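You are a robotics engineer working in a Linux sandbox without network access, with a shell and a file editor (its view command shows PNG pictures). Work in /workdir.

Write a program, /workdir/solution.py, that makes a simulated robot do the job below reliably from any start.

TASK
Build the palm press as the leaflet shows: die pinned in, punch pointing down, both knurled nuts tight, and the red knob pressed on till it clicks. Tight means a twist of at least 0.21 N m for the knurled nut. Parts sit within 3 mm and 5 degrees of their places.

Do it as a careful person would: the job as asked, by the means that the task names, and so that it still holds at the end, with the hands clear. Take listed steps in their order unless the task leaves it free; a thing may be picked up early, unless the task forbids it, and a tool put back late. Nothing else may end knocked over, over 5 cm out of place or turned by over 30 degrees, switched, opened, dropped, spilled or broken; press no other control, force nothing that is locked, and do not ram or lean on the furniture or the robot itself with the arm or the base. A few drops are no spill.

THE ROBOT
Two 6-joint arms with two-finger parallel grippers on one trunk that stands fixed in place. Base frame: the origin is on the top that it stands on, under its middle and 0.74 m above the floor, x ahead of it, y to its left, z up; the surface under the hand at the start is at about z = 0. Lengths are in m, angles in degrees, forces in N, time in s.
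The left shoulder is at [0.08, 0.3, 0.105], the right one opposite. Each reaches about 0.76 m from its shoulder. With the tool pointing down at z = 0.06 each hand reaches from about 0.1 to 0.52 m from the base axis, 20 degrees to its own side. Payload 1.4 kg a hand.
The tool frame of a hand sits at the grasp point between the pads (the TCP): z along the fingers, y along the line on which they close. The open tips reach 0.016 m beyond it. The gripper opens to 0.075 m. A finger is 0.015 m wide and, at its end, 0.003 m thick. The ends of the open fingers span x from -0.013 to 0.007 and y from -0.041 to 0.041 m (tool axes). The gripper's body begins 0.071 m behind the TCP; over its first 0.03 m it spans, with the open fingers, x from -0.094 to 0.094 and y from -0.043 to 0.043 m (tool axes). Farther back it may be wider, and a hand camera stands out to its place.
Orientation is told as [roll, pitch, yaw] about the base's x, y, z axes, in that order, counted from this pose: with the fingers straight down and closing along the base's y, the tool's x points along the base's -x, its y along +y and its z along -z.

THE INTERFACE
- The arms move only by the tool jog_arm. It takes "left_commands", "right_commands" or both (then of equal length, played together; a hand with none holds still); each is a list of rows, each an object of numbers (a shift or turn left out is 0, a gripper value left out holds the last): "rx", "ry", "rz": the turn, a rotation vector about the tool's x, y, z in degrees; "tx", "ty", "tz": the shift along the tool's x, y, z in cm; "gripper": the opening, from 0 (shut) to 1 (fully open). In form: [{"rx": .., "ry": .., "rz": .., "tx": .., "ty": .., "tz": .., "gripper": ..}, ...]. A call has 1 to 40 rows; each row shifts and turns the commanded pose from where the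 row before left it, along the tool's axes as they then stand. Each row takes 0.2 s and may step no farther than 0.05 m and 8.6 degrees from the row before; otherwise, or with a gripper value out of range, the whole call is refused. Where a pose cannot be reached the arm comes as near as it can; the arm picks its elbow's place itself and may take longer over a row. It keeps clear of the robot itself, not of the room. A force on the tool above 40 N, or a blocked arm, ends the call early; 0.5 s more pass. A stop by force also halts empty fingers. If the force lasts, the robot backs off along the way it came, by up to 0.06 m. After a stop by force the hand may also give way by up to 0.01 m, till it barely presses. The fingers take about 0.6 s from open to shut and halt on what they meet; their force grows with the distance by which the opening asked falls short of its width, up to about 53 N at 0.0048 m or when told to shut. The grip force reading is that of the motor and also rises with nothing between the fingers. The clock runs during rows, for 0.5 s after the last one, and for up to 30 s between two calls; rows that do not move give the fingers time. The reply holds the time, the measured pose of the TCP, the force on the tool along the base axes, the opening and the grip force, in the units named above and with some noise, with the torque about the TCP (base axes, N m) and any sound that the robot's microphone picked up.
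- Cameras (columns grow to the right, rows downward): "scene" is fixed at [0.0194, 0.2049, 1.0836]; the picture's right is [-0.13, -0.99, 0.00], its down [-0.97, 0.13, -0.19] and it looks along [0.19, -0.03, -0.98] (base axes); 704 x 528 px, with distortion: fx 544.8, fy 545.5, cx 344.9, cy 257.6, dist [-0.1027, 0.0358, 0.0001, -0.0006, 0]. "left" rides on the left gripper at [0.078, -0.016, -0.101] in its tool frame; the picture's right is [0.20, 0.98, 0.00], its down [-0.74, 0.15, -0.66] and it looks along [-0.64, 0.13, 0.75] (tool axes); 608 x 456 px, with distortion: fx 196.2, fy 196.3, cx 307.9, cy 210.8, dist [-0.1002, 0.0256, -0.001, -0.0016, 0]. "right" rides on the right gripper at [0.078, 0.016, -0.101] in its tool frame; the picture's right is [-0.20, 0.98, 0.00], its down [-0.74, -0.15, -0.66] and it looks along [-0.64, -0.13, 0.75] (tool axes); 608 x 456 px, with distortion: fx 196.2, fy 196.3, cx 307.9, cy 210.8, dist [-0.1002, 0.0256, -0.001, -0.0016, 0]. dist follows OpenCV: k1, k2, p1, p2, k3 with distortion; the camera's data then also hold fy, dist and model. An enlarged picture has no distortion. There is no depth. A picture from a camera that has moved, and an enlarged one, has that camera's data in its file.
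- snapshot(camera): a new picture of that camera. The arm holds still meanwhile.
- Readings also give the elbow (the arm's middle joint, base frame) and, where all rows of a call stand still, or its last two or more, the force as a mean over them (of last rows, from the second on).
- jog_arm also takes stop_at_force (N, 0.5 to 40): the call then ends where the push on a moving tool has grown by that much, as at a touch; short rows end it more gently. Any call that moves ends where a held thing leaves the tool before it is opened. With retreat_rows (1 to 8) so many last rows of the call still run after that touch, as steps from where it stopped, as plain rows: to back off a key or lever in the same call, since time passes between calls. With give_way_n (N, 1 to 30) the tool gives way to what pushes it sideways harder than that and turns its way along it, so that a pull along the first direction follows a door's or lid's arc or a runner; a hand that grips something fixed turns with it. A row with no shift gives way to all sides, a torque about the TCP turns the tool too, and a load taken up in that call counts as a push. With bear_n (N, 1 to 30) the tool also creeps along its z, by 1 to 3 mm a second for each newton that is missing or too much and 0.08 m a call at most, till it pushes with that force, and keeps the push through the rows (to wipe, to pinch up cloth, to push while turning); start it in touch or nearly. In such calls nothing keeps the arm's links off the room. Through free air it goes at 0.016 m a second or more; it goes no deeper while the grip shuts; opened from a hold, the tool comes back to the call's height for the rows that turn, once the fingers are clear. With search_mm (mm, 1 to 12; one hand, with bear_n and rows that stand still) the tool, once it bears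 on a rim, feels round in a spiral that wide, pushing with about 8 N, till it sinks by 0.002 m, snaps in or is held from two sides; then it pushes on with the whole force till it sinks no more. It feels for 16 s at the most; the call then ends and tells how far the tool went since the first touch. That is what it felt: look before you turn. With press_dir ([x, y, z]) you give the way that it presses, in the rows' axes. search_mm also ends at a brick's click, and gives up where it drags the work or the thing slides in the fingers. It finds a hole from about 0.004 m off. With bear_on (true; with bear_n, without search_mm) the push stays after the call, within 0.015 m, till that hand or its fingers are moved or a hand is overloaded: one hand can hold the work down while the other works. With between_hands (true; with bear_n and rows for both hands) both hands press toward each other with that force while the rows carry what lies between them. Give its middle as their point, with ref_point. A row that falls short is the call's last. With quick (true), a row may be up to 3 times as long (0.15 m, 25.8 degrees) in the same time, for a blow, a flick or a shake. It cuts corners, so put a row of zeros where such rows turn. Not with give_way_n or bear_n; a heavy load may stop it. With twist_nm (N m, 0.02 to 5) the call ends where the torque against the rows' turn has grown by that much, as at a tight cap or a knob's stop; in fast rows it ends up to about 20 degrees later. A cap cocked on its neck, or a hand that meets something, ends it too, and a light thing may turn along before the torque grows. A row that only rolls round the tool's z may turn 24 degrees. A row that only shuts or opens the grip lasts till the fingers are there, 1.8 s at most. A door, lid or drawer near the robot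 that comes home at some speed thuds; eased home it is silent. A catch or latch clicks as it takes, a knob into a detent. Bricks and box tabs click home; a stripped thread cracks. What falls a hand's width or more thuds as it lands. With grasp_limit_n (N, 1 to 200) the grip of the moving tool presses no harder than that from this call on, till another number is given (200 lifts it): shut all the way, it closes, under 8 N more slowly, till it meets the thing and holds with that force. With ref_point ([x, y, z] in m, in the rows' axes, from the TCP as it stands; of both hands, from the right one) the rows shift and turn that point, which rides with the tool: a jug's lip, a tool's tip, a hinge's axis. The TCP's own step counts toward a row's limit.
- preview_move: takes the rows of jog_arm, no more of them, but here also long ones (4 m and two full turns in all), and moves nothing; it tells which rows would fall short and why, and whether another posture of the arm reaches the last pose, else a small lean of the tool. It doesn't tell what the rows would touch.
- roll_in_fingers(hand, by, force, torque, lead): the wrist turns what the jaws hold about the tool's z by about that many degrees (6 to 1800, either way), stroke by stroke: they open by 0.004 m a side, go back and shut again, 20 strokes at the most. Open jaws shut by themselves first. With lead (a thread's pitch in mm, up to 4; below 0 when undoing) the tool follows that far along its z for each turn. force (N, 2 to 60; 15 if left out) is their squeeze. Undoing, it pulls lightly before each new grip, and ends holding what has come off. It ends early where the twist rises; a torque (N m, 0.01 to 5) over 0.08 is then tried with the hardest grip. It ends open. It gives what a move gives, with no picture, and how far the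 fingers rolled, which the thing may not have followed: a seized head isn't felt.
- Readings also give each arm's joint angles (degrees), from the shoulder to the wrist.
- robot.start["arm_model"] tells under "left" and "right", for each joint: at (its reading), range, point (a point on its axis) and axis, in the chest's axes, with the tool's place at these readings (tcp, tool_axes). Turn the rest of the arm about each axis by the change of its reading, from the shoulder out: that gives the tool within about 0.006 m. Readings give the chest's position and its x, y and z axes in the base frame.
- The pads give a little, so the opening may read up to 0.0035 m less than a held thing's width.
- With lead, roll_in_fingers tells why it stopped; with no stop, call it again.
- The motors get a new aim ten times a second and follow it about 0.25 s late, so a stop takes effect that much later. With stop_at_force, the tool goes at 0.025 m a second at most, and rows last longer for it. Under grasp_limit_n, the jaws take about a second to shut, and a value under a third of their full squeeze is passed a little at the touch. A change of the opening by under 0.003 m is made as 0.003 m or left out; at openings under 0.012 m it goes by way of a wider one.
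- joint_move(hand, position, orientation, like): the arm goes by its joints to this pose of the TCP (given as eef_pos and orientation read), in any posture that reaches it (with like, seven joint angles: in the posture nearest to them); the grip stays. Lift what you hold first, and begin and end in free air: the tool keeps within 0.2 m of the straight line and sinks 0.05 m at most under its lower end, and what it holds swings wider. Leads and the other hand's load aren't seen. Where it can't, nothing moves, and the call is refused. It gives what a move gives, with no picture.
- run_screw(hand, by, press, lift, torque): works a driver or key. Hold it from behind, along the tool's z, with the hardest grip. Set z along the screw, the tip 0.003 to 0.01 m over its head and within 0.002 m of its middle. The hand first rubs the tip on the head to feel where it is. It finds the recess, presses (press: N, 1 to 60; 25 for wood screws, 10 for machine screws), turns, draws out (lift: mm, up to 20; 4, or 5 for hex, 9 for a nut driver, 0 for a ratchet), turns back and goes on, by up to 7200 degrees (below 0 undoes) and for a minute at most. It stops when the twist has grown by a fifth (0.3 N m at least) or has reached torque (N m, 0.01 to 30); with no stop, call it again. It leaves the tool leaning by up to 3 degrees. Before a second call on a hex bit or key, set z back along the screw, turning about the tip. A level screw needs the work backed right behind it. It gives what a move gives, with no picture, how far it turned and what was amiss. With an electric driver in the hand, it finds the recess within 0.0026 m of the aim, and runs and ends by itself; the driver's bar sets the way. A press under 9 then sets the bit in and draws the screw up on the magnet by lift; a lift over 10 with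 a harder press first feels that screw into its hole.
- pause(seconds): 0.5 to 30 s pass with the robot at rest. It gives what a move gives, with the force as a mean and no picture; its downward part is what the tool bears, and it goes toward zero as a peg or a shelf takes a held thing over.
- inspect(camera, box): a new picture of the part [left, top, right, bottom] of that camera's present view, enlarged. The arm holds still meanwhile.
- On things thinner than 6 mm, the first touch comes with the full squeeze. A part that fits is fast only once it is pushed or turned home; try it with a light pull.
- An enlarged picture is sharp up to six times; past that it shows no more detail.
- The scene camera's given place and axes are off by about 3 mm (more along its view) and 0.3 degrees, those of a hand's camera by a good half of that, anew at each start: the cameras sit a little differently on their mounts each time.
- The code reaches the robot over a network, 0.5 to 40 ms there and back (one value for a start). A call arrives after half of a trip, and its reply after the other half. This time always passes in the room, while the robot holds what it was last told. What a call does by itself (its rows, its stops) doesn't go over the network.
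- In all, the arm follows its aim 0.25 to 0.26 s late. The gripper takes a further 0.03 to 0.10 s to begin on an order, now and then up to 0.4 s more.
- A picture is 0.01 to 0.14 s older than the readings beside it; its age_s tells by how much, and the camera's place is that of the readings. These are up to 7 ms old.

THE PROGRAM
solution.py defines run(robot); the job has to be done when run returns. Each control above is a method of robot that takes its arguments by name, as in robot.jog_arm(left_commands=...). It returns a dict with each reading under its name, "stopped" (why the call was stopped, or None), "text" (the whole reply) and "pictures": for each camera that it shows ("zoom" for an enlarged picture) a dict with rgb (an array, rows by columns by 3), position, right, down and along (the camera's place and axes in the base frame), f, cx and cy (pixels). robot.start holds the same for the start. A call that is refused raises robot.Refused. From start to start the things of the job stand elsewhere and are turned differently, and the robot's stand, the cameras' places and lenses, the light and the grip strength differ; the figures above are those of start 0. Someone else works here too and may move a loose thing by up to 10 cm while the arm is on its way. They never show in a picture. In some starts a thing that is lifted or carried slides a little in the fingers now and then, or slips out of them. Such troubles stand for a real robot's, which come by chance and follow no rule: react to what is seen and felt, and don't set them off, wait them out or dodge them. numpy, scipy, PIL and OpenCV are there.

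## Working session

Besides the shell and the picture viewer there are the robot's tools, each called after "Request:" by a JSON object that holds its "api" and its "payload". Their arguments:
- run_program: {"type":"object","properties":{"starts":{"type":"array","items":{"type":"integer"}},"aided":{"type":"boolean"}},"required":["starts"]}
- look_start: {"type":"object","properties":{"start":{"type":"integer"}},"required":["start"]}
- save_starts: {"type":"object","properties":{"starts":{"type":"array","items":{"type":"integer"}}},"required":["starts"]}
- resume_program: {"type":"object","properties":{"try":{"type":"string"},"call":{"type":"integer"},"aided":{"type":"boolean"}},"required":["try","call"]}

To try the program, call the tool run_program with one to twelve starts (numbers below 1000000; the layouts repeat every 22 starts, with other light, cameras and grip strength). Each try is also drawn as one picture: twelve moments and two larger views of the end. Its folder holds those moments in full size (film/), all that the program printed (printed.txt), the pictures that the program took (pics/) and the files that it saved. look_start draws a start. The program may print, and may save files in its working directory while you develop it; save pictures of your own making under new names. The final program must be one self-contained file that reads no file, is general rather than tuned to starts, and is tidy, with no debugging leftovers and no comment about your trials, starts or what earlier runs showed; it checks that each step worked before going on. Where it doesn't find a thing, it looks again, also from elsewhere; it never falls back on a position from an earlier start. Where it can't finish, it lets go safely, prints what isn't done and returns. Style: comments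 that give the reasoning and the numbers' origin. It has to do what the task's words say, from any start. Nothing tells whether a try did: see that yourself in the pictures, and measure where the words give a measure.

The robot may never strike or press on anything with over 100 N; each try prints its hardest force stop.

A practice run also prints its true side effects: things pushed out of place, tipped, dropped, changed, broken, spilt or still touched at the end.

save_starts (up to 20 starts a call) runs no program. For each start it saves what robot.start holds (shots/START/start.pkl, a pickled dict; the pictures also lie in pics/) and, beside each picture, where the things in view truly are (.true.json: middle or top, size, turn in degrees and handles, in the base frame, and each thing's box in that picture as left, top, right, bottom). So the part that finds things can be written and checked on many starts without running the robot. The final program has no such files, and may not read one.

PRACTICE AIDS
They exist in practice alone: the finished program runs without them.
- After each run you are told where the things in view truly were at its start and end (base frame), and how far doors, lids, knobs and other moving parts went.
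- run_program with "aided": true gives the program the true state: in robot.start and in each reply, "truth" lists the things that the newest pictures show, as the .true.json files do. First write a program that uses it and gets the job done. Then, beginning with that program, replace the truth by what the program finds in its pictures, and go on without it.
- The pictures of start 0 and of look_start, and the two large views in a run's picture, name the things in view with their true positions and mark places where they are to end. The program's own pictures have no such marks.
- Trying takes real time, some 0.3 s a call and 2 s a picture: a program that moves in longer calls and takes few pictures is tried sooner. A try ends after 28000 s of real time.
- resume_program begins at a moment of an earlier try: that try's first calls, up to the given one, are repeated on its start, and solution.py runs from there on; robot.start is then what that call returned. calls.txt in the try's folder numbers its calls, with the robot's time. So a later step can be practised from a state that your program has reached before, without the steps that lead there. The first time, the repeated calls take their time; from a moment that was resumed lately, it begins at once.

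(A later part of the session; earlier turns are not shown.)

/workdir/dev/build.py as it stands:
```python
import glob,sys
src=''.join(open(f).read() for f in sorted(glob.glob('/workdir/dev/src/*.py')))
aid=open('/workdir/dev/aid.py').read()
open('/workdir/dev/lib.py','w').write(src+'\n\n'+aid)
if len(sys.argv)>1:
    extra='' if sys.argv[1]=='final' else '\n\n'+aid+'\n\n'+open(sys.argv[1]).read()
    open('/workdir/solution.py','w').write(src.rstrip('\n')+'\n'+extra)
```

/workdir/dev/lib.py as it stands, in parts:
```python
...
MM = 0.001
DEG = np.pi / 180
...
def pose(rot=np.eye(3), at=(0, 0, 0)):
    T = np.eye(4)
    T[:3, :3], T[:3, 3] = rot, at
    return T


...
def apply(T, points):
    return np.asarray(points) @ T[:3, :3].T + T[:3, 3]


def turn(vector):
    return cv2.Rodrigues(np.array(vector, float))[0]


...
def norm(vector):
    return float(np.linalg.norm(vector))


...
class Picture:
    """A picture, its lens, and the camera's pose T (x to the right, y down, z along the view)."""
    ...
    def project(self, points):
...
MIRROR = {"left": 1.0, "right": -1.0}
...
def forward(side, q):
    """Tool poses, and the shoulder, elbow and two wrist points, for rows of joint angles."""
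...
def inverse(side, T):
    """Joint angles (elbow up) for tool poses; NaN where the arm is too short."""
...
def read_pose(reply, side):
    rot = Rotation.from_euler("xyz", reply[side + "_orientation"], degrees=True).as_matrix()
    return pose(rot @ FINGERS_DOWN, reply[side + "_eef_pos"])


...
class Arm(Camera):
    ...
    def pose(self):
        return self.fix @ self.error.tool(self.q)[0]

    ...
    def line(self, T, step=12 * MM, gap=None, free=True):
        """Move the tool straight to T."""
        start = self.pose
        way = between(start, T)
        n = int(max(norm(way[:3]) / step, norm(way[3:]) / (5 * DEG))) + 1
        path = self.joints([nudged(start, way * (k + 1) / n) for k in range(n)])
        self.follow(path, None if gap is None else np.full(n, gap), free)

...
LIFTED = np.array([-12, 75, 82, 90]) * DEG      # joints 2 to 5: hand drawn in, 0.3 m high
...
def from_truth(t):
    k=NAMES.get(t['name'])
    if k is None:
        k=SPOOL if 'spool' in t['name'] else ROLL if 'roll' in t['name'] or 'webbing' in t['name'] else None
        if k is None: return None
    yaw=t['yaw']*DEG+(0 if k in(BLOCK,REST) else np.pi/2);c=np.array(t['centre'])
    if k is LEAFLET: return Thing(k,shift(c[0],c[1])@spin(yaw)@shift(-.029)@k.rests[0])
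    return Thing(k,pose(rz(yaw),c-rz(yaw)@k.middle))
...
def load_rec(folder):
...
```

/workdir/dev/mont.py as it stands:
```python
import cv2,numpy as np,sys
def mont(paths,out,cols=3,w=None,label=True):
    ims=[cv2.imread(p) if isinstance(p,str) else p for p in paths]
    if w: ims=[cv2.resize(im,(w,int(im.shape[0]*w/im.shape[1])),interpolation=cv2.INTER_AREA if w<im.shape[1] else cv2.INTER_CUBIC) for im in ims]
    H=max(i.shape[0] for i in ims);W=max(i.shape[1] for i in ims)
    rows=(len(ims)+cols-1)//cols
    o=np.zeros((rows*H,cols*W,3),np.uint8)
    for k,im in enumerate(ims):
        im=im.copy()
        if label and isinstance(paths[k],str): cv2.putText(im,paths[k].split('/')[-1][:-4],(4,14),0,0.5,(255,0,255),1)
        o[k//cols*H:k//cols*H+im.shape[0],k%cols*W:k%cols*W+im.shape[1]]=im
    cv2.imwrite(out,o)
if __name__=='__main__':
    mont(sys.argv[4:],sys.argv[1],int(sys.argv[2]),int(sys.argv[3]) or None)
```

```bash
cd /workdir/runs; grep -v "base#\|lying#" 025_start0/printed.txt | cut -c1-235
```

```text
drift [-0.2  -0.01 -0.66  0.27 -0.01  0.  ]
drift [ 0.01 -0.06  0.09 -0.03  0.01  0.01]
===== seat knurled nut left merit 0.86 tilt 20 pick heading -82 seat heading -15 release 0 plan 0.3s [ 0.15 -0.07  0.01] [0.3  0.14]
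503 shut  gap=28.1mm force=50.50 aim=[ 0.37  0.2  -0.77 -0.16 -0.05  0.11] pulled=[ 0.01 -0.49 -1.44 -0.21  0.07 -0.04]
504 held#3 knurled nut ag=0.74 moved=[ 0.37  0.29  0.74 -0.15 -0.06  0.  ] grip=[0.64 0.06 9.33]
507 held#4 knurled nut ag=0.74 moved=[ 0.18 -0.01 -0.13 -0.04 -0.12 -0.  ] grip=[0.53 0.1  9.5 ]
515 lower  aim=7.0mm off=[ 1.01 -0.37  3.43 -0.12 -0.29 -0.03] force=[2.9, -1.6, 1.5]
516 lower  aim=7.4mm off=[-0.17 -1.13 -0.01 -0.2  -0.27 -0.17] force=[3.4, -1.3, 3.4]
517 lower  aim=4.4mm off=[ 0.47 -0.29  2.32 -0.27 -0.15  0.1 ] force=[-0.4, -0.9, 7.3]
False
at [ 0.47 -0.29  6.74 -0.27 -0.15  0.1 ]
554 twist  twist=0.05 lag=1.40 text=
555 twist  twist=0.08 lag=1.28 text=
556 twist  twist=0.13 lag=1.38 text=
557 twist  twist=0.1 lag=1.46 text=
558 twist  twist=0.08 lag=1.44 text=
559 twist  twist=0.1 lag=1.38 text=
560 twist  twist=0.03 lag=1.35 text=
561 twist  twist=0.1 lag=1.33 text=
562 twist  twist=0.06 lag=1.20 text=
563 twist  twist=0.04 lag=0.98 text=
564 stopped  total=1482.21 tight=False why=stopped in row 29 (left hand): the torque grew by the amount asked; the commanded pose is now the measured one
588 twist  twist=0.35 lag=2.83 text=
589 twist  twist=0.72 lag=5.07 text=
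590 stopped  total=2296.87 tight=True why=stopped in row 22 (left hand): the held thing left the tool; the commanded pose is now the measured one
state 593
===== seat knurled nut left merit 0.79 tilt 20 pick heading -38 seat heading -30 release 0 plan 0.2s [0.14 0.14 0.01] [0.3  0.02]
601 shut  gap=27.5mm force=52.30 aim=[ 0.05  0.43  0.05  0.29  0.02 -0.25] pulled=[-0.11 -0.11 -0.36 -0.34  0.02  0.09]
602 held#10 knurled nut ag=0.74 moved=[ 0.13  0.34  0.33 -0.13 -0.13  0.  ] grip=[ 0.71  0.16 11.76]
605 held#11 knurled nut ag=0.74 moved=[ 0.06 -0.07 -0.03 -0.14 -0.   -0.  ] grip=[ 0.65  0.15 11.82]
614 lower  aim=7.2mm off=[-0.3  -0.25  0.03  0.07  0.28 -0.  ] force=[1.9, -3.1, 2.6]
615 lower  aim=4.2mm off=[-0.15 -0.22  2.96 -0.63 -0.35 -0.03] force=[1.8, -2.8, 4.4]
616 lower  aim=4.2mm off=[ 0.02 -0.06  2.68 -0.21 -0.02  0.05] force=[-1.8, 0.4, 1.2]
617 lower  aim=3.8mm off=[-0.28 -0.35  2.89 -0.21 -0.02 -0.05] force=[-0.5, -0.3, 4.4]
False
at [-0.28 -0.35  6.74 -0.21 -0.02 -0.05]
682 twist  twist=0.12 lag=1.50 text=
683 twist  twist=0.22 lag=1.87 text=
684 twist  twist=0.2 lag=1.85 text=
685 twist  twist=0.35 lag=2.18 text=
686 twist  twist=0.36 lag=2.35 text=
687 twist  twist=0.24 lag=1.50 text=
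688 twist  twist=0.23 lag=1.50 text=
689 twist  twist=0.36 lag=2.51 text=
690 twist  twist=0.45 lag=3.01 text=
691 twist  twist=0.49 lag=3.38 text=
692 stopped  total=2221.39 tight=False why=stopped in row 3 (left hand): the torque grew by the amount asked; the commanded pose is now the measured one
700 twist  twist=0.32 lag=2.17 text=
701 twist  twist=0.58 lag=3.34 text=
702 stopped  total=2301.04 tight=True why=stopped in row 15 (left hand): the held thing left the tool; the commanded pose is now the measured one
706 more -2  off=[ 0.07 -0.07  0.02  0.06  0.07 -1.7 ] lead=[0.1, -0.0, 0.0, 0.1, 0.6, 1.7] f=[-2.3, 4.5, 0.1] tq=-0.2 gap=28.1mm x=[]
707 more -4  off=[-0.24 -0.34  0.04  0.13  0.13 -3.09] lead=[0.1, -0.0, 0.0, 0.2, 1.0, 3.0] f=[-2.0, 5.6, 0.0] tq=-0.42 gap=28.1mm x=[]
708 more -6  off=[ 0.32 -0.42 -0.04  0.25 -0.14 -2.27] lead=[-0.0, -0.1, 0.0, 0.2, 0.5, 2.2] f=[-4.1, 6.9, -2.9] tq=-0.34 gap=28.1mm x=[]
709 more -8  off=[ 0.54 -0.41 -0.06  0.07 -0.32 -2.44] lead=[-0.0, 0.2, -0.3, 0.7, 0.5, 2.4] f=[-1.4, 4.3, 0.4] tq=-0.31 gap=27.8mm x=[]
710 more -10  off=[ 0.07 -0.48  0.01  0.14 -0.22 -2.07] lead=[-0.1, 0.1, -0.2, 0.4, 0.4, 2.0] f=[-2.5, 3.9, 0.3] tq=-0.26 gap=27.5mm x=[]
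711 more -14  off=[ 1.08 -0.37  0.11 -0.13 -0.47 -2.13] lead=[0.0, 0.4, -0.5, 1.0, 0.4, 2.2] f=[-3.4, 2.8, -0.5] tq=-0.24 gap=27.0mm x=[]
713 more 3  off=[ 0.65  0.3  -0.1  -0.01  0.01  2.9 ] lead=[-0.0, -0.3, 0.4, -0.6, -0.9, -2.8] f=[-2.2, 0.0, -0.2] tq=0.46 gap=27.0mm x=[]
714 more 6  off=[ 0.77  0.41 -0.13 -0.06  0.11  4.  ] lead=[0.0, -0.4, 0.5, -0.8, -1.1, -3.9] f=[0.0, -1.4, 1.8] tq=0.6 gap=27.3mm x=[]
715 more 9  off=[1.08 0.03 0.03 0.08 0.03 4.41] lead=[-0.1, -0.6, 0.8, -1.0, -1.5, -4.3] f=[0.4, -4.1, 3.0] tq=0.72 gap=27.3mm x=[]
716 more 12  off=[ 1.59 -0.85 -0.15  0.07 -0.08  4.37] lead=[-0.1, -0.7, 0.8, -0.8, -1.6, -4.3] f=[0.8, -3.6, 3.4] tq=0.69 gap=27.5mm x=[]
717 more 15  off=[ 2.57 -0.96  0.03  0.21 -0.06  4.18] lead=[-0.1, -0.9, 1.2, -0.9, -1.6, -4.0] f=[0.1, -3.3, 1.8] tq=0.74 gap=27.8mm x=[]
718 more 18  off=[ 2.68 -1.75 -0.08 -0.12 -0.12  4.34] lead=[-0.1, -0.7, 0.9, -0.4, -1.5, -4.2] f=[-0.2, -4.6, 2.6] tq=0.75 gap=28.1mm x=[]
719 more 21  off=[ 3.19 -1.96 -0.09 -0.11 -0.05  5.18] lead=[-0.0, -0.9, 1.1, -0.5, -1.8, -4.9] f=[1.0, -3.8, 2.7] tq=0.77 gap=27.8mm x=[]
720 more 24  off=[ 4.41 -3.24 -0.01 -0.22 -0.32  1.76] lead=[0.1, -0.9, 1.0, 0.2, -0.7, -1.5] f=[-0.9, -0.5, -0.3] tq=0.27 gap=27.0mm x=[]
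721 more 28  off=[ 4.44 -4.51  0.38 -0.46 -0.57  1.57] lead=[-0.1, -0.8, 0.9, 0.6, -0.7, -1.5] f=[3.3, -5.3, 3.2] tq=0.24 gap=26.7mm x=[]
722 more 32  off=[ 4.87 -5.22  0.05 -0.6  -0.53  2.81] lead=[-0.1, -0.8, 0.9, 0.7, -1.1, -2.7] f=[0.9, -3.8, 0.5] tq=0.45 gap=26.5mm x=[]
723 more 36  off=[ 5.28 -6.21  0.29 -0.83 -0.68  2.72] lead=[-0.1, -0.8, 0.8, 1.1, -1.0, -2.7] f=[1.7, -3.9, 1.8] tq=0.41 gap=26.2mm x=[]
state 726
===== seat push rod left merit 0.90 tilt 20 pick heading -62 seat heading -45 release 0 plan 0.2s [ 0.25 -0.13  0.05] [0.3  0.08]
739 shut  gap=8.6mm force=47.10 aim=[-0.46 -0.02  0.68 -0.    0.01 -0.14] pulled=[-0.22 -1.23  2.66 -0.13  0.04 -0.14]
740 held#16 push rod ag=0.59 moved=[-1.03 -1.06 -0.15 -0.34 -0.14  0.  ] grip=[ 7.79 -0.13 25.28]
743 held#17 push rod ag=0.91 moved=[ 0.33 -0.25  0.05 -0.22 -0.31 -0.  ] grip=[ 7.64 -0.11 25.28]
746 lower  aim=47.0mm off=[ 0.53 -0.35  0.66  0.17  0.01  0.02] force=[3.8, -2.8, 2.9]
747 held#19 push rod ag=0.88 moved=[-0.02 -0.05 -0.04 -0.    0.05  0.  ] grip=[ 7.61 -0.13 25.33]
749 start  off=[0.13 0.06 0.16 0.17 0.08 0.  ]
750 lower  aim=41.7mm off=[-0.46  0.28  0.04 -0.32  0.01  0.1 ] force=[1.7, -2.8, 2.9]
751 lower  aim=37.7mm off=[-0.68 -0.09 -1.36 -0.03  0.15 -0.06] force=[1.0, -0.3, 1.5]
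752 lower  aim=21.3mm off=[-0.99 -0.33  0.71  0.06  0.2   0.24] force=[2.8, -2.0, 2.2]
753 lower  aim=13.0mm off=[-0.62  0.45 -1.83  0.05  0.2   0.24] force=[3.4, -3.4, 1.6]
754 held#21 push rod ag=0.44 moved=[-0.1  -0.02  0.12 -0.12 -0.02  0.  ] grip=[ 7.69 -0.17 25.18]
764 start  off=[-0.86 -0.69  0.38  0.    0.19 -0.11]
765 lower  aim=7.9mm off=[-0.16  0.78  0.22 -0.01  0.2  -0.01] force=[1.5, -3.1, 1.6]
766 lower  aim=4.1mm off=[-0.9   0.15 -0.43  0.13  0.05 -0.04] force=[3.6, -3.2, 1.7]
767 lower  aim=0 off=[-0.9  -0.09  1.64 -0.14  0.05 -0.01] force=[2.6, -1.8, 2.6]
768 lower  aim=0 off=[-0.6   0.47  1.26 -0.01  0.05  0.02] force=[0.4, -0.5, 2.4]
769 lower  aim=-1.7mm off=[-0.51  0.29  2.88 -0.08 -0.02  0.02] force=[1.4, -1.3, 6.1]
773 after#23 push rod ag=0.76 off=[-0.29 -0.18  0.82  0.1  -0.71  0.  ]
state 773
===== seat knob left merit 0.86 tilt 30 pick heading -61 seat heading -45 release 0 plan 0.2s [ 0.38 -0.15  0.01] [0.3  0.08]
782 shut  gap=40.5mm force=52.60 aim=[ 0.59 -0.15 -0.58 -0.02  0.05  0.04] pulled=[-0.09 -0.19 -0.01  0.04 -0.08  0.05]
783 held#26 knob ag=0.89 moved=[ 0.21  0.11  0.41 -0.05 -0.28  0.  ] grip=[ 2.19 -0.1  11.14]
786 held#27 knob ag=0.92 moved=[-0.04  0.05 -0.01  0.    0.   -0.  ] grip=[ 2.25 -0.09 11.12]
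790 lower  aim=11.4mm off=[ 1.02 -1.22  0.57 -0.18 -0.14 -0.01] force=[0.5, -1.8, 2.6]
791 lower  aim=9.0mm off=[-0.28  0.36 -1.84  0.11  0.13 -0.  ] force=[1.8, -2.5, 2.5]
792 lower  aim=4.2mm off=[ 0.71 -0.7   0.97 -0.03 -0.01 -0.  ] force=[1.7, -3.0, 3.1]
793 lower  aim=2.1mm off=[ 0.4  -0.35  0.77 -0.18 -0.14 -0.01] force=[2.1, -3.8, 3.2]
794 lower  aim=0 off=[ 0.93 -0.23  2.7  -0.12 -0.21  0.04] force=[0.9, -3.6, 4.2]
795 lower  aim=0 off=[-0.71 -1.13  2.43 -0.41 -0.48 -0.26] force=[2.9, -2.1, 4.9]
False
at [-0.71 -1.13  2.43 -0.41 -0.48 -0.26]
state 795
796 force 4  off=[-1.47 -0.2   1.48  0.07  0.33 -0.2 ] lead=[-0.1, 1.5, 1.3, 4.8, 0.3, 0.0] f=[0.9, 0.2, 5.7] tq=0.03 gap=40.5mm x=[]
797 force 7  off=[-3.19  1.14  0.34  0.45  0.93 -0.19] lead=[-0.1, 2.0, 2.4, 7.3, 0.5, 0.0] f=[0.4, -1.4, 8.6] tq=0.02 gap=40.5mm x=[]
798 force 10  off=[-5.17  0.62 -0.99  0.63  1.33 -0.28] lead=[-0.3, 2.5, 3.4, 10.1, 0.6, -0.2] f=[3.0, -1.6, 12.9] tq=-0.06 gap=40.5mm x=['heard: snap']
799 force 13  off=[-5.87  0.85 -2.25  0.72  1.53 -0.33] lead=[-0.3, 3.1, 4.2, 13.2, 0.7, -0.2] f=[4.4, -4.6, 17.1] tq=0.02 gap=40.5mm x=[]
800 force 16  off=[-6.79  2.16 -4.25  0.88  1.93 -0.32] lead=[-0.2, 3.8, 4.9, 16.2, 1.0, -0.1] f=[4.1, -4.3, 18.5] tq=0.01 gap=40.5mm x=[]
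801 force 19  off=[-7.69  2.6  -5.49  1.04  2.2  -0.36] lead=[-0.2, 4.3, 6.1, 19.1, 1.2, -0.1] f=[4.0, -4.9, 21.4] tq=0.02 gap=40.5mm x=[]
802 force 22  off=[-7.98  2.54 -8.11  1.26  2.54 -0.4 ] lead=[-0.2, 4.7, 6.8, 22.3, 1.3, -0.1] f=[4.7, -5.6, 24.1] tq=0.01 gap=40.5mm x=[]
803 force 25  off=[-9.18  3.15 -9.    1.2   2.61 -0.55] lead=[-0.2, 5.6, 7.8, 25.2, 1.5, 0.0] f=[3.5, -5.7, 25.5] tq=0.05 gap=40.5mm x=[]
804 force 28  off=[-10.08   3.48  -9.46   1.29   2.81  -0.6 ] lead=[-0.2, 6.2, 8.7, 28.2, 1.7, 0.0] f=[5.3, -7.6, 31.7] tq=0.01 gap=40.5mm x=[]
805 force 31  off=[-10.07   3.29 -10.26   1.29   2.81  -0.7 ] lead=[-0.2, 6.9, 9.4, 28.6, 1.8, 0.1] f=[4.0, -6.3, 33.2] tq=0.04 gap=40.5mm x=[]
806 force 34  off=[-1.1  -2.62  0.37 -0.77 -0.24 -0.31] lead=[0.0, 0.1, -0.1, 0.6, 0.2, 0.1] f=[-0.1, -0.4, 9.7] tq=0.05 gap=40.5mm x=['stops so far: 1, the hardest at 40 N', 'stopped in row 4 (left hand): the force on the tool passed 
807 force 37  off=[-11.16   3.54 -11.01   1.57   2.96  -0.94] lead=[0.0, 0.1, -0.1, 0.6, 0.2, 0.1] f=[3.1, -5.0, 38.3] tq=0.01 gap=40.5mm x=['left hand out of reach, approached as far as the arm can: row 6 (row 6: joint 4 at its end (1
808 held#29 knob ag=0.93 moved=[ 0.8  -0.84  0.05 -2.02 -1.81  0.05] grip=[ 1.82 -0.08 11.25]
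809 force 37  off=[-10.23   3.14 -11.06   0.42   1.82  -0.85] lead=[-0.3, 9.4, 9.3, 27.1, 1.6, 0.3] f=[-1.7, 0.7, 33.3] tq=-0.03 gap=40.5mm x=['stops so far: 1, the hardest at 40 N']
810 force 33  off=[-10.05   3.54 -10.79   0.63   2.03  -0.84] lead=[-0.2, 8.2, 8.7, 26.7, 1.5, 0.4] f=[0.6, -1.5, 32.7] tq=0.0 gap=40.5mm x=['stops so far: 1, the hardest at 40 N']
811 force 29  off=[-10.25   3.64 -10.09   0.64   2.03  -0.74] lead=[-0.3, 7.4, 7.8, 26.5, 1.4, 0.2] f=[1.6, -1.7, 27.5] tq=-0.06 gap=40.5mm x=['stops so far: 1, the hardest at 40 N']
812 force 25  off=[-8.97  3.6  -9.31  0.62  1.89 -0.6 ] lead=[-0.1, 6.4, 7.0, 22.9, 1.3, 0.2] f=[3.0, -1.7, 26.4] tq=-0.06 gap=40.5mm x=['stops so far: 1, the hardest at 40 N']
813 force 21  off=[-8.36  3.49 -8.66  0.6   1.62 -0.52] lead=[-0.2, 5.6, 5.8, 19.2, 1.0, 0.1] f=[1.3, -1.3, 22.0] tq=-0.03 gap=40.5mm x=['stops so far: 1, the hardest at 40 N']
814 force 17  off=[-7.27  3.56 -7.97  0.59  1.49 -0.37] lead=[-0.1, 4.6, 4.9, 15.3, 0.9, 0.1] f=[0.5, -1.9, 19.3] tq=-0.01 gap=40.5mm x=['stops so far: 1, the hardest at 40 N']
815 force 13  off=[-6.27  2.87 -2.91 -0.14  0.67 -0.35] lead=[-0.1, 4.3, 4.2, 11.6, 0.8, 0.1] f=[-0.3, -0.4, 17.1] tq=-0.04 gap=40.5mm x=['stops so far: 1, the hardest at 40 N']
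816 force 9  off=[-4.6   2.35 -1.63  0.27  0.81 -0.15] lead=[-0.1, 2.9, 2.9, 8.1, 0.5, -0.0] f=[-2.1, 0.9, 10.3] tq=-0.06 gap=40.5mm x=['stops so far: 1, the hardest at 40 N']
817 force 5  off=[-2.98  1.02 -0.56 -0.04  0.27 -0.17] lead=[-0.1, 2.1, 1.6, 4.9, 0.3, -0.0] f=[0.7, -0.7, 8.2] tq=-0.01 gap=40.5mm x=['stops so far: 1, the hardest at 40 N']
818 force 1  off=[-1.79  1.08  0.7  -0.13  0.07 -0.12] lead=[0.0, 0.9, 0.4, 1.1, 0.2, 0.1] f=[-0.6, 0.7, 1.7] tq=0.05 gap=40.5mm x=['stops so far: 1, the hardest at 40 N']
```

```bash
cd /workdir; ls shots | tr '\n' ' '; python3 - <<'E'
import pickle,numpy as np,glob
np.set_printoptions(precision=2,suppress=True)
for k in sorted(map(int,__import__('os').listdir('shots'))):
    s=pickle.load(open(f'shots/{k}/start.pkl','rb'));p=s['pictures']['scene']
    print(k,np.array(p['position']),np.array(p['along']),round(p['f']),p['rgb'].shape[:2],s['pictures']['left']['rgb'].shape[:2],round(s['pictures']['left']['f']))
E
python3 - <<'E'
import sys;sys.path.insert(0,'/workdir/dev')
from lib import *
r=load_rec('/workdir/runs/025_start0')
for e in r:
    if e[1]=='inspect': print(e[2],{k:v for k,v in e[3]['pictures']['zoom'].items()});break
print(forward('left',np.r_[-25*DEG,LIFTED,0])[0], forward('left',np.r_[-25*DEG,LIFTED,0])[1])
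E
```

```text
0 1 10 11 12 13 14 15 16 17 18 19 2 20 21 22 23 3 4 5 6 7 8 9 0 [0.02 0.2  1.08] [ 0.19 -0.03 -0.98] 545 (528, 704) (456, 608) 196
1 [-0.26  0.53  1.22] [ 0.39 -0.34 -0.86] 652 (528, 704) (456, 608) 196
2 [-0.07 -0.16  1.41] [ 0.24  0.19 -0.95] 652 (528, 704) (456, 608) 196
3 [-0.03  0.53  0.89] [ 0.25 -0.52 -0.82] 483 (528, 704) (456, 608) 196
4 [-0.21  0.53  0.72] [ 0.5  -0.64 -0.58] 612 (528, 704) (456, 608) 196
5 [-0.12  0.48  0.85] [ 0.37 -0.5  -0.78] 561 (528, 704) (456, 608) 196
6 [-0.5   0.82  0.96] [ 0.6  -0.52 -0.61] 652 (528, 704) (456, 608) 196
7 [-0.15  0.36  0.97] [ 0.42 -0.28 -0.86] 570 (528, 704) (456, 608) 196
8 [-0.56  1.39  0.63] [ 0.48 -0.82 -0.3 ] 652 (528, 704) (456, 608) 196
9 [-0.34  0.72  1.16] [ 0.45 -0.44 -0.77] 652 (528, 704) (456, 608) 196
10 [-0.23  0.59  1.21] [ 0.36 -0.46 -0.81] 652 (528, 704) (456, 608) 196
11 [-0.27  0.64  1.15] [ 0.42 -0.46 -0.78] 652 (528, 704) (456, 608) 196
12 [-0.16  0.43  0.85] [ 0.42 -0.42 -0.81] 554 (528, 704) (456, 608) 196
13 [-0.1   0.43  0.89] [ 0.28 -0.55 -0.78] 652 (528, 704) (456, 608) 196
14 [-0.12 -0.43  0.86] [ 0.34  0.49 -0.81] 581 (528, 704) (456, 608) 196
15 [-0.19 -0.33  0.97] [ 0.42  0.4  -0.81] 610 (528, 704) (456, 608) 196
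16 [-0.26  0.64  1.13] [ 0.4  -0.52 -0.75] 652 (528, 704) (456, 608) 196
17 [ 0.02 -0.08  1.12] [ 0.14  0.07 -0.99] 599 (528, 704) (456, 608) 196
18 [0.02 0.32 1.03] [ 0.3  -0.23 -0.93] 620 (528, 704) (456, 608) 196
19 [-0.24  0.5   0.71] [ 0.58 -0.56 -0.6 ] 652 (528, 704) (456, 608) 196
20 [ 0.01 -0.17  1.1 ] [ 0.25  0.23 -0.94] 652 (528, 704) (456, 608) 196
21 [-0.15 -0.13  1.1 ] [ 0.27  0.18 -0.95] 466 (528, 704) (456, 608) 196
22 [-0.3  -0.45  0.7 ] [ 0.56  0.59 -0.58] 533 (528, 704) (456, 608) 196
23 [-0.09 -0.    0.63] [ 0.54 -0.02 -0.84] 380 (528, 704) (456, 608) 196
{'camera': 'left', 'box': [260, 106, 362, 185]} {'position': array([0.11, 0.02, 0.14]), 'right': array([ 0.95,  0.31, -0.07]), 'down': array([ 0.2, -0.4,  0.9]), 'along': array([ 0.25, -0.86, -0.44]), 'f': 1079.8, 'cx': 285.0, 'cy': 596.5, 'age_s': 0.017, 'file': '/workdir/runs/025_start0/pics/544_zoom.png'}
[[[-0.74 -0.42  0.52  0.29]
  [-0.35  0.91  0.24  0.41]
  [-0.57  0.   -0.82  0.31]
  [ 0.    0.    0.    1.  ]]] [[[0.08 0.31 0.1 ]
  [0.03 0.29 0.36]
  [0.2  0.37 0.53]
  [0.24 0.38 0.47]]]
```

```bash
cd /workdir; ls shots/8 shots/8/pics; python3 dev/mont.py view/a.png 3 560 shots/{8,4,10,13,17,23}/pics/000_scene.png; python3 - <<'E'
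import json,glob,numpy as np
P={}
for k in range(22):
    for f in glob.glob(f'/workdir/shots/{k}/pics/*.true.json'):
        d=json.load(open(f))
        for t in (d if isinstance(d,list) else d.get('things',d)):
            P.setdefault(t['name'],set()).add((k,*np.round(t['centre'],3),t.get('yaw')))
for n,v in P.items():
    a=np.array([x[1:4] for x in v]);print(n,len(v),a.min(0),a.max(0))
print(sorted(P['leaflet']))
E
```

```text
shots/8:
pics
start.pkl

shots/8/pics:
000_left.json
000_left.png
000_left.true.json
000_right.json
000_right.png
000_right.true.json
000_scene.json
000_scene.png
000_scene.true.json
brass die 22 [ 0.097 -0.103  0.01 ] [0.43 0.49 0.01]
red die pin 21 [ 0.115 -0.461  0.018] [0.467 0.17  0.018]
ram plate 22 [ 0.167 -0.05   0.016] [0.547 0.445 0.023]
green crosshead 22 [ 0.195 -0.575  0.006] [0.45  0.061 0.006]
push rod 22 [ 0.125 -0.351  0.049] [ 0.331 -0.039  0.049]
brass collar 43 [ 0.059 -0.146  0.01 ] [0.521 0.507 0.01 ]
yellow press spring 41 [ 0.073 -0.07   0.02 ] [0.511 0.448 0.02 ]
white spacer 44 [ 0.009 -0.519  0.014] [0.437 0.085 0.014]
red palm knob 21 [-0.015 -0.524  0.015] [0.531 0.033 0.015]
knurled nut 43 [ 0.095 -0.52   0.009] [0.533 0.259 0.009]
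wooden rest 20 [0.336 0.09  0.012] [0.405 0.29  0.012]
press base 8 [ 0.285 -0.12   0.074] [0.285 0.08  0.074]
pin block 14 [ 0.162 -0.324  0.011] [ 0.33  -0.155  0.011]
leaflet 3 [ 0.551 -0.166  0.133] [0.572 0.166 0.133]
blue cord spool 4 [0.585 0.39  0.045] [0.635 0.44  0.045]
yellow webbing roll 2 [ 0.575 -0.42   0.013] [ 0.625 -0.37   0.013]
[(4, np.float64(0.572), np.float64(-0.166), np.float64(0.133), -91.0), (8, np.float64(0.556), np.float64(0.157), np.float64(0.133), -89.0), (17, np.float64(0.551), np.float64(0.166), np.float64(0.133), -86.0)]
```

View /workdir/view/a.png

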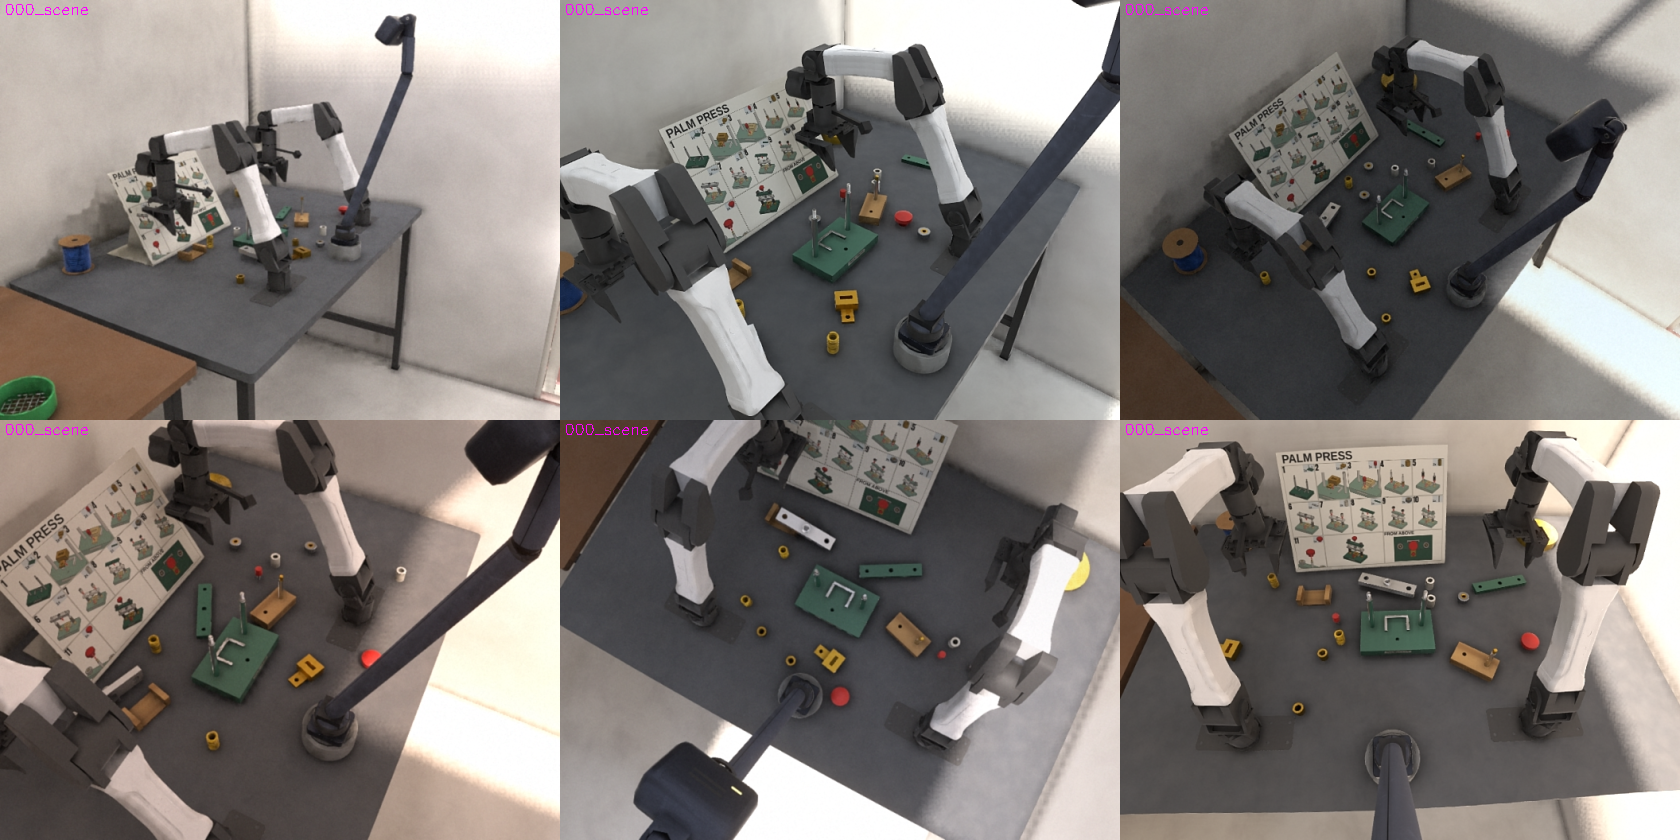

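```bash
cd /workdir/dev; python3 build.py; cat > /tmp/a.py <<'E'
import sys;sys.path.insert(0,'/workdir/dev')
from lib import *
from mont import mont
out=[]
for k in (4,15,3):
    s=pickle.load(open(f'/workdir/shots/{k}/start.pkl','rb'));p=Picture(s['pictures']['scene']);im=p.rgb[...,::-1].copy()
    for y in (-.5,-.6,-.7,-.8,.6,.7):
        cv2.polylines(im,[p.project(np.c_[np.linspace(-.1,.7,30),np.full(30,y),np.zeros(30)]).astype(np.int32)],False,(255,0,255),1)
    for x in (-.1,.7):
        cv2.polylines(im,[p.project(np.c_[np.full(30,x),np.linspace(-.8,.7,30),np.zeros(30)]).astype(np.int32)],False,(0,255,255),1)
    out.append(im)
s=pickle.load(open(f'/workdir/shots/22/start.pkl','rb'));p=Picture(s['pictures']['scene'])
T=from_truth(dict(name='leaflet',centre=[.584,.063,.133],yaw=-87)).T
for k in (22,):
    Y,Z=np.meshgrid(np.arange(240,-240,-.7),np.arange(330,-30,-.7));u=p.project(apply(T,np.stack([0*Y,Y,Z],-1)*MM)).astype(np.float32)
    im=cv2.remap(p.rgb[...,::-1],u,None,cv2.INTER_CUBIC)
    for y in range(-200,201,100): cv2.line(im,(int((240-y)/.7),0),(int((240-y)/.7),600),(255,0,255),1)
    for z in range(0,301,100): cv2.line(im,(0,int((330-z)/.7)),(700,int((330-z)/.7)),(255,0,255),1)
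    out.append(im)
mont(out,'/workdir/view/a.png',2)
import glob
for k in range(22):
    for f in glob.glob(f'/workdir/shots/{k}/pics/*scene.true.json'):
        for t in json.load(open(f)):
            if t['centre'][1]<-.48 or t['centre'][0]<.06 or t['centre'][0]>.5: print(k,t['name'],t['centre'],t['yaw'])
E
python3 /tmp/a.py
```

```text
Traceback (most recent call last):
  File "/tmp/a.py", line 25, in <module>
    if t['centre'][1]<-.48 or t['centre'][0]<.06 or t['centre'][0]>.5: print(k,t['name'],t['centre'],t['yaw'])
       ~^^^^^^^^^^
TypeError: string indices must be integers, not 'str'
```

View /workdir/view/a.png

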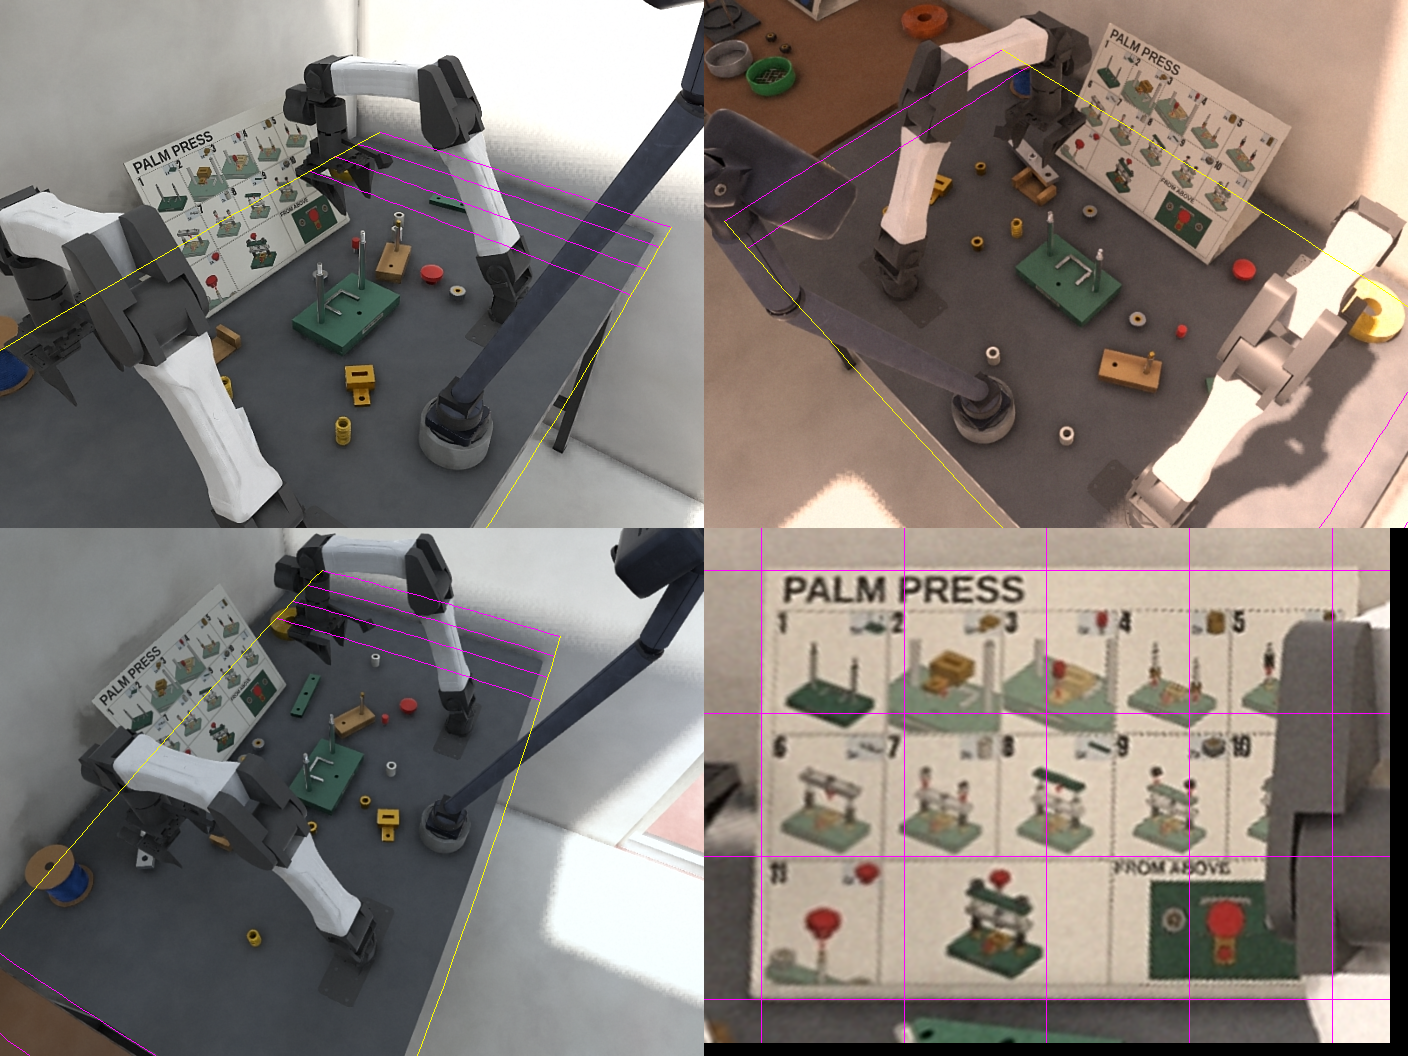

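```bash
cd /workdir/dev; cat > /tmp/a.py <<'E'
import sys;sys.path.insert(0,'/workdir/dev')
from lib import *
r=load_rec('/workdir/runs/016_start15')
for i,e in enumerate(r):
    if e[3].get('stopped'):
        for j in (i-1,i):
            x=r[j][3];print(r[j][0],r[j][1],x.get('stopped'),x['t'])
            for side in MIRROR:
                q=inverse(side,read_pose(x,side))[0];print(' ',side,x[side+'_eef_pos'],x[side+'_orientation'],x[side+'_contact_force'],q/DEG,forward(side,q)[1][0].round(2).tolist())
        print(x['text'][-500:])
import glob
for k in range(22):
    for f in glob.glob(f'/workdir/shots/{k}/pics/*scene.true.json'):
        print(k,[(t['name'][-8:],*t['centre'][:2]) for t in json.load(open(f))['things'] if (t['centre'][1]<-.48 or t['centre'][0]<.06 or t['centre'][0]>.5) and t['centre'][0]<.55])
E
python3 /tmp/a.py; ls ../runs/016_start15/film
```

```text
24 jog_arm None 58.8
  left [0.2575, 0.4647, 0.3059] [0.2, -35.2, 39.7] [1.6, -0.2, -1.6] [-39.7  -12.34  75.33  81.81  90.2    0.  ] [[0.08, 0.31, 0.1], [0.03, 0.28, 0.36], [0.18, 0.4, 0.53], [0.21, 0.43, 0.47]]
  right [0.3997, -0.5374, 0.4894] [-95.5, -61.5, 77.7] [18.9, 29.0, -6.5] [-42.17  -9.88  76.69  20.3   65.   -27.17] [[0.07, -0.31, 0.1], [0.04, -0.28, 0.37], [0.19, -0.42, 0.52], [0.25, -0.47, 0.52]]
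25 jog_arm stopped in row 2 (right hand): the force on the tool passed its limit at 42 N (the readings are from after the stop); the commanded pose is now the measured one 59.6
  left [0.2582, 0.4641, 0.3057] [0.4, -35.2, 39.5] [-0.4, 0.8, 1.0] [-39.32 -12.34  75.39  81.75  90.5    0.14] [[0.08, 0.31, 0.1], [0.03, 0.28, 0.36], [0.18, 0.4, 0.53], [0.21, 0.43, 0.47]]
  right [0.3983, -0.5238, 0.4838] [-92.4, -63.2, 79.7] [-1.9, 2.8, -7.2] [-43.19 -10.44  76.67  22.52  59.26 -26.14] [[0.07, -0.31, 0.1], [0.04, -0.28, 0.36], [0.19, -0.42, 0.52], [0.24, -0.47, 0.52]]
18
right_grip_force: 0.0
right_joint angles: [-43.1, -10.4, 0.0, 76.6, 22.5, 59.3, -26.1]
right_elbow: [0.039, -0.2811, 0.3652]
right joints allow a turn about the tool's z of: [140.0, -90.0]
chest position: [-0.0, -0.0001, 0.1051]
chest axes: [[1.0, -0.0006, 0.0], [0.0006, 1.0, 0.0], [0.0, 0.0, 1.0]]
stops so far: 1, the hardest at 42 N
stopped in row 2 (right hand): the force on the tool passed its limit at 42 N (the readings are from after the stop); the commanded pose is now the measured one
0 []
1 []
2 []
3 [('am plate', 0.547, 0.281)]
4 [('rosshead', 0.306, -0.575), ('s collar', 0.521, 0.104), ('s collar', 0.507, 0.166)]
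5 [('e spacer', 0.055, -0.125)]
6 []
7 [('am plate', 0.524, 0.267), ('alm knob', 0.347, -0.484)]
8 []
9 []
10 [('alm knob', 0.208, -0.524)]
11 []
12 [('rled nut', 0.323, -0.52)]
13 [('e spacer', 0.009, -0.448), ('alm knob', -0.015, -0.187)]
14 []
15 [('alm knob', 0.531, -0.149)]
16 [('e spacer', 0.033, -0.163), ('alm knob', 0.262, -0.519)]
17 [('s collar', 0.059, 0.059), ('alm knob', 0.041, -0.081)]
18 [('rled nut', 0.533, -0.221)]
19 [('s spring', 0.511, 0.15), ('e spacer', 0.402, -0.519)]
20 []
21 []
00_0s.png
01_8s.png
02_16s.png
03_16s.png
04_23s.png
05_28s.png
06_35s.png
07_40s.png
08_47s.png
09_47s.png
10_59s.png
11_60s.png
```

```bash
cd /workdir; python3 dev/mont.py view/a.png 2 520 runs/016_start15/film/{09_47s,10_59s}.png; cd dev;  cat > /tmp/a.py <<'E'
import sys;sys.path.insert(0,'/workdir/dev')
from lib import *
r=load_rec('/workdir/runs/016_start15')
for j in (22,23,24):
    x=r[j][3];print(r[j][0],r[j][1],x['t'],x['right_eef_pos'],x['right_joint angles'],x['right_contact_force'],len(r[j][2].get('right_commands',[])))
T=read_pose(r[23][3],'right')
for row in r[24][2]['right_commands'][::1]:
    T=T@pose(turn(np.array([row['rx'],row['ry'],row['rz']])*DEG),np.array([row['tx'],row['ty'],row['tz']])/100)
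print(T[:3,3],inverse('right',T)/DEG);print(r[24][3]['text'][-600:])
E
python3 /tmp/a.py
```

```text
22 jog_arm 49.8 [0.2447, 0.0736, 0.2439] [69.1, 22.4, 0.0, 51.9, 81.1, 115.1, 51.3] [-0.3, -3.6, -3.3] 11Traceback (most recent call last):
  File "/tmp/a.py", line 5, in <module>
    x=r[j][3];print(r[j][0],r[j][1],x['t'],x['right_eef_pos'],x['right_joint angles'],x['right_contact_force'],len(r[j][2].get('right_commands',[])))
                                    ~^^^^^
KeyError: 't'
```

View /workdir/view/a.png

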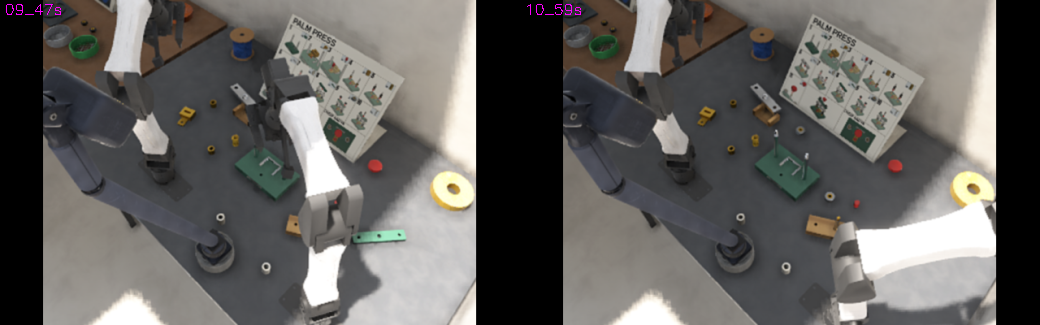

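```bash
cd /workdir/dev;  cat > /tmp/a.py <<'E'
import sys;sys.path.insert(0,'/workdir/dev')
from lib import *
r=load_rec('/workdir/runs/016_start2');last=None;pos=None
for e in r:
    x=e[3]
    if 'left_eef_pos' in x: pos=(x['t'],x['left_eef_pos'],x['right_eef_pos'])
    for t in x.get('truth') or []:
        if 'crosshead' in t['name']:
            c=np.array(t['centre'])
            if last is None or norm(c-last[0])>.004: print(e[0],c,t['yaw'],pos,'last seen',last and last[1:])
            last=c,e[0],pos
E
python3 /tmp/a.py | head; grep -n "=====\|crosshead" ../runs/016_start2/printed.txt | cut -c1-200 | head -20
```

```text
0 [0.4  0.05 0.01] 104.0 (0.0, [0.3987, 0.2941, 0.1151], [0.397, -0.2949, 0.1258]) last seen None
37 [ 0.44 -0.03  0.01] 104.0 (83.1, [0.4003, 0.041, 0.0483], [0.2568, -0.4674, 0.3065]) last seen (36, (76.5, [0.2596, 0.4661, 0.3075], [0.257, -0.4674, 0.3066]))
```

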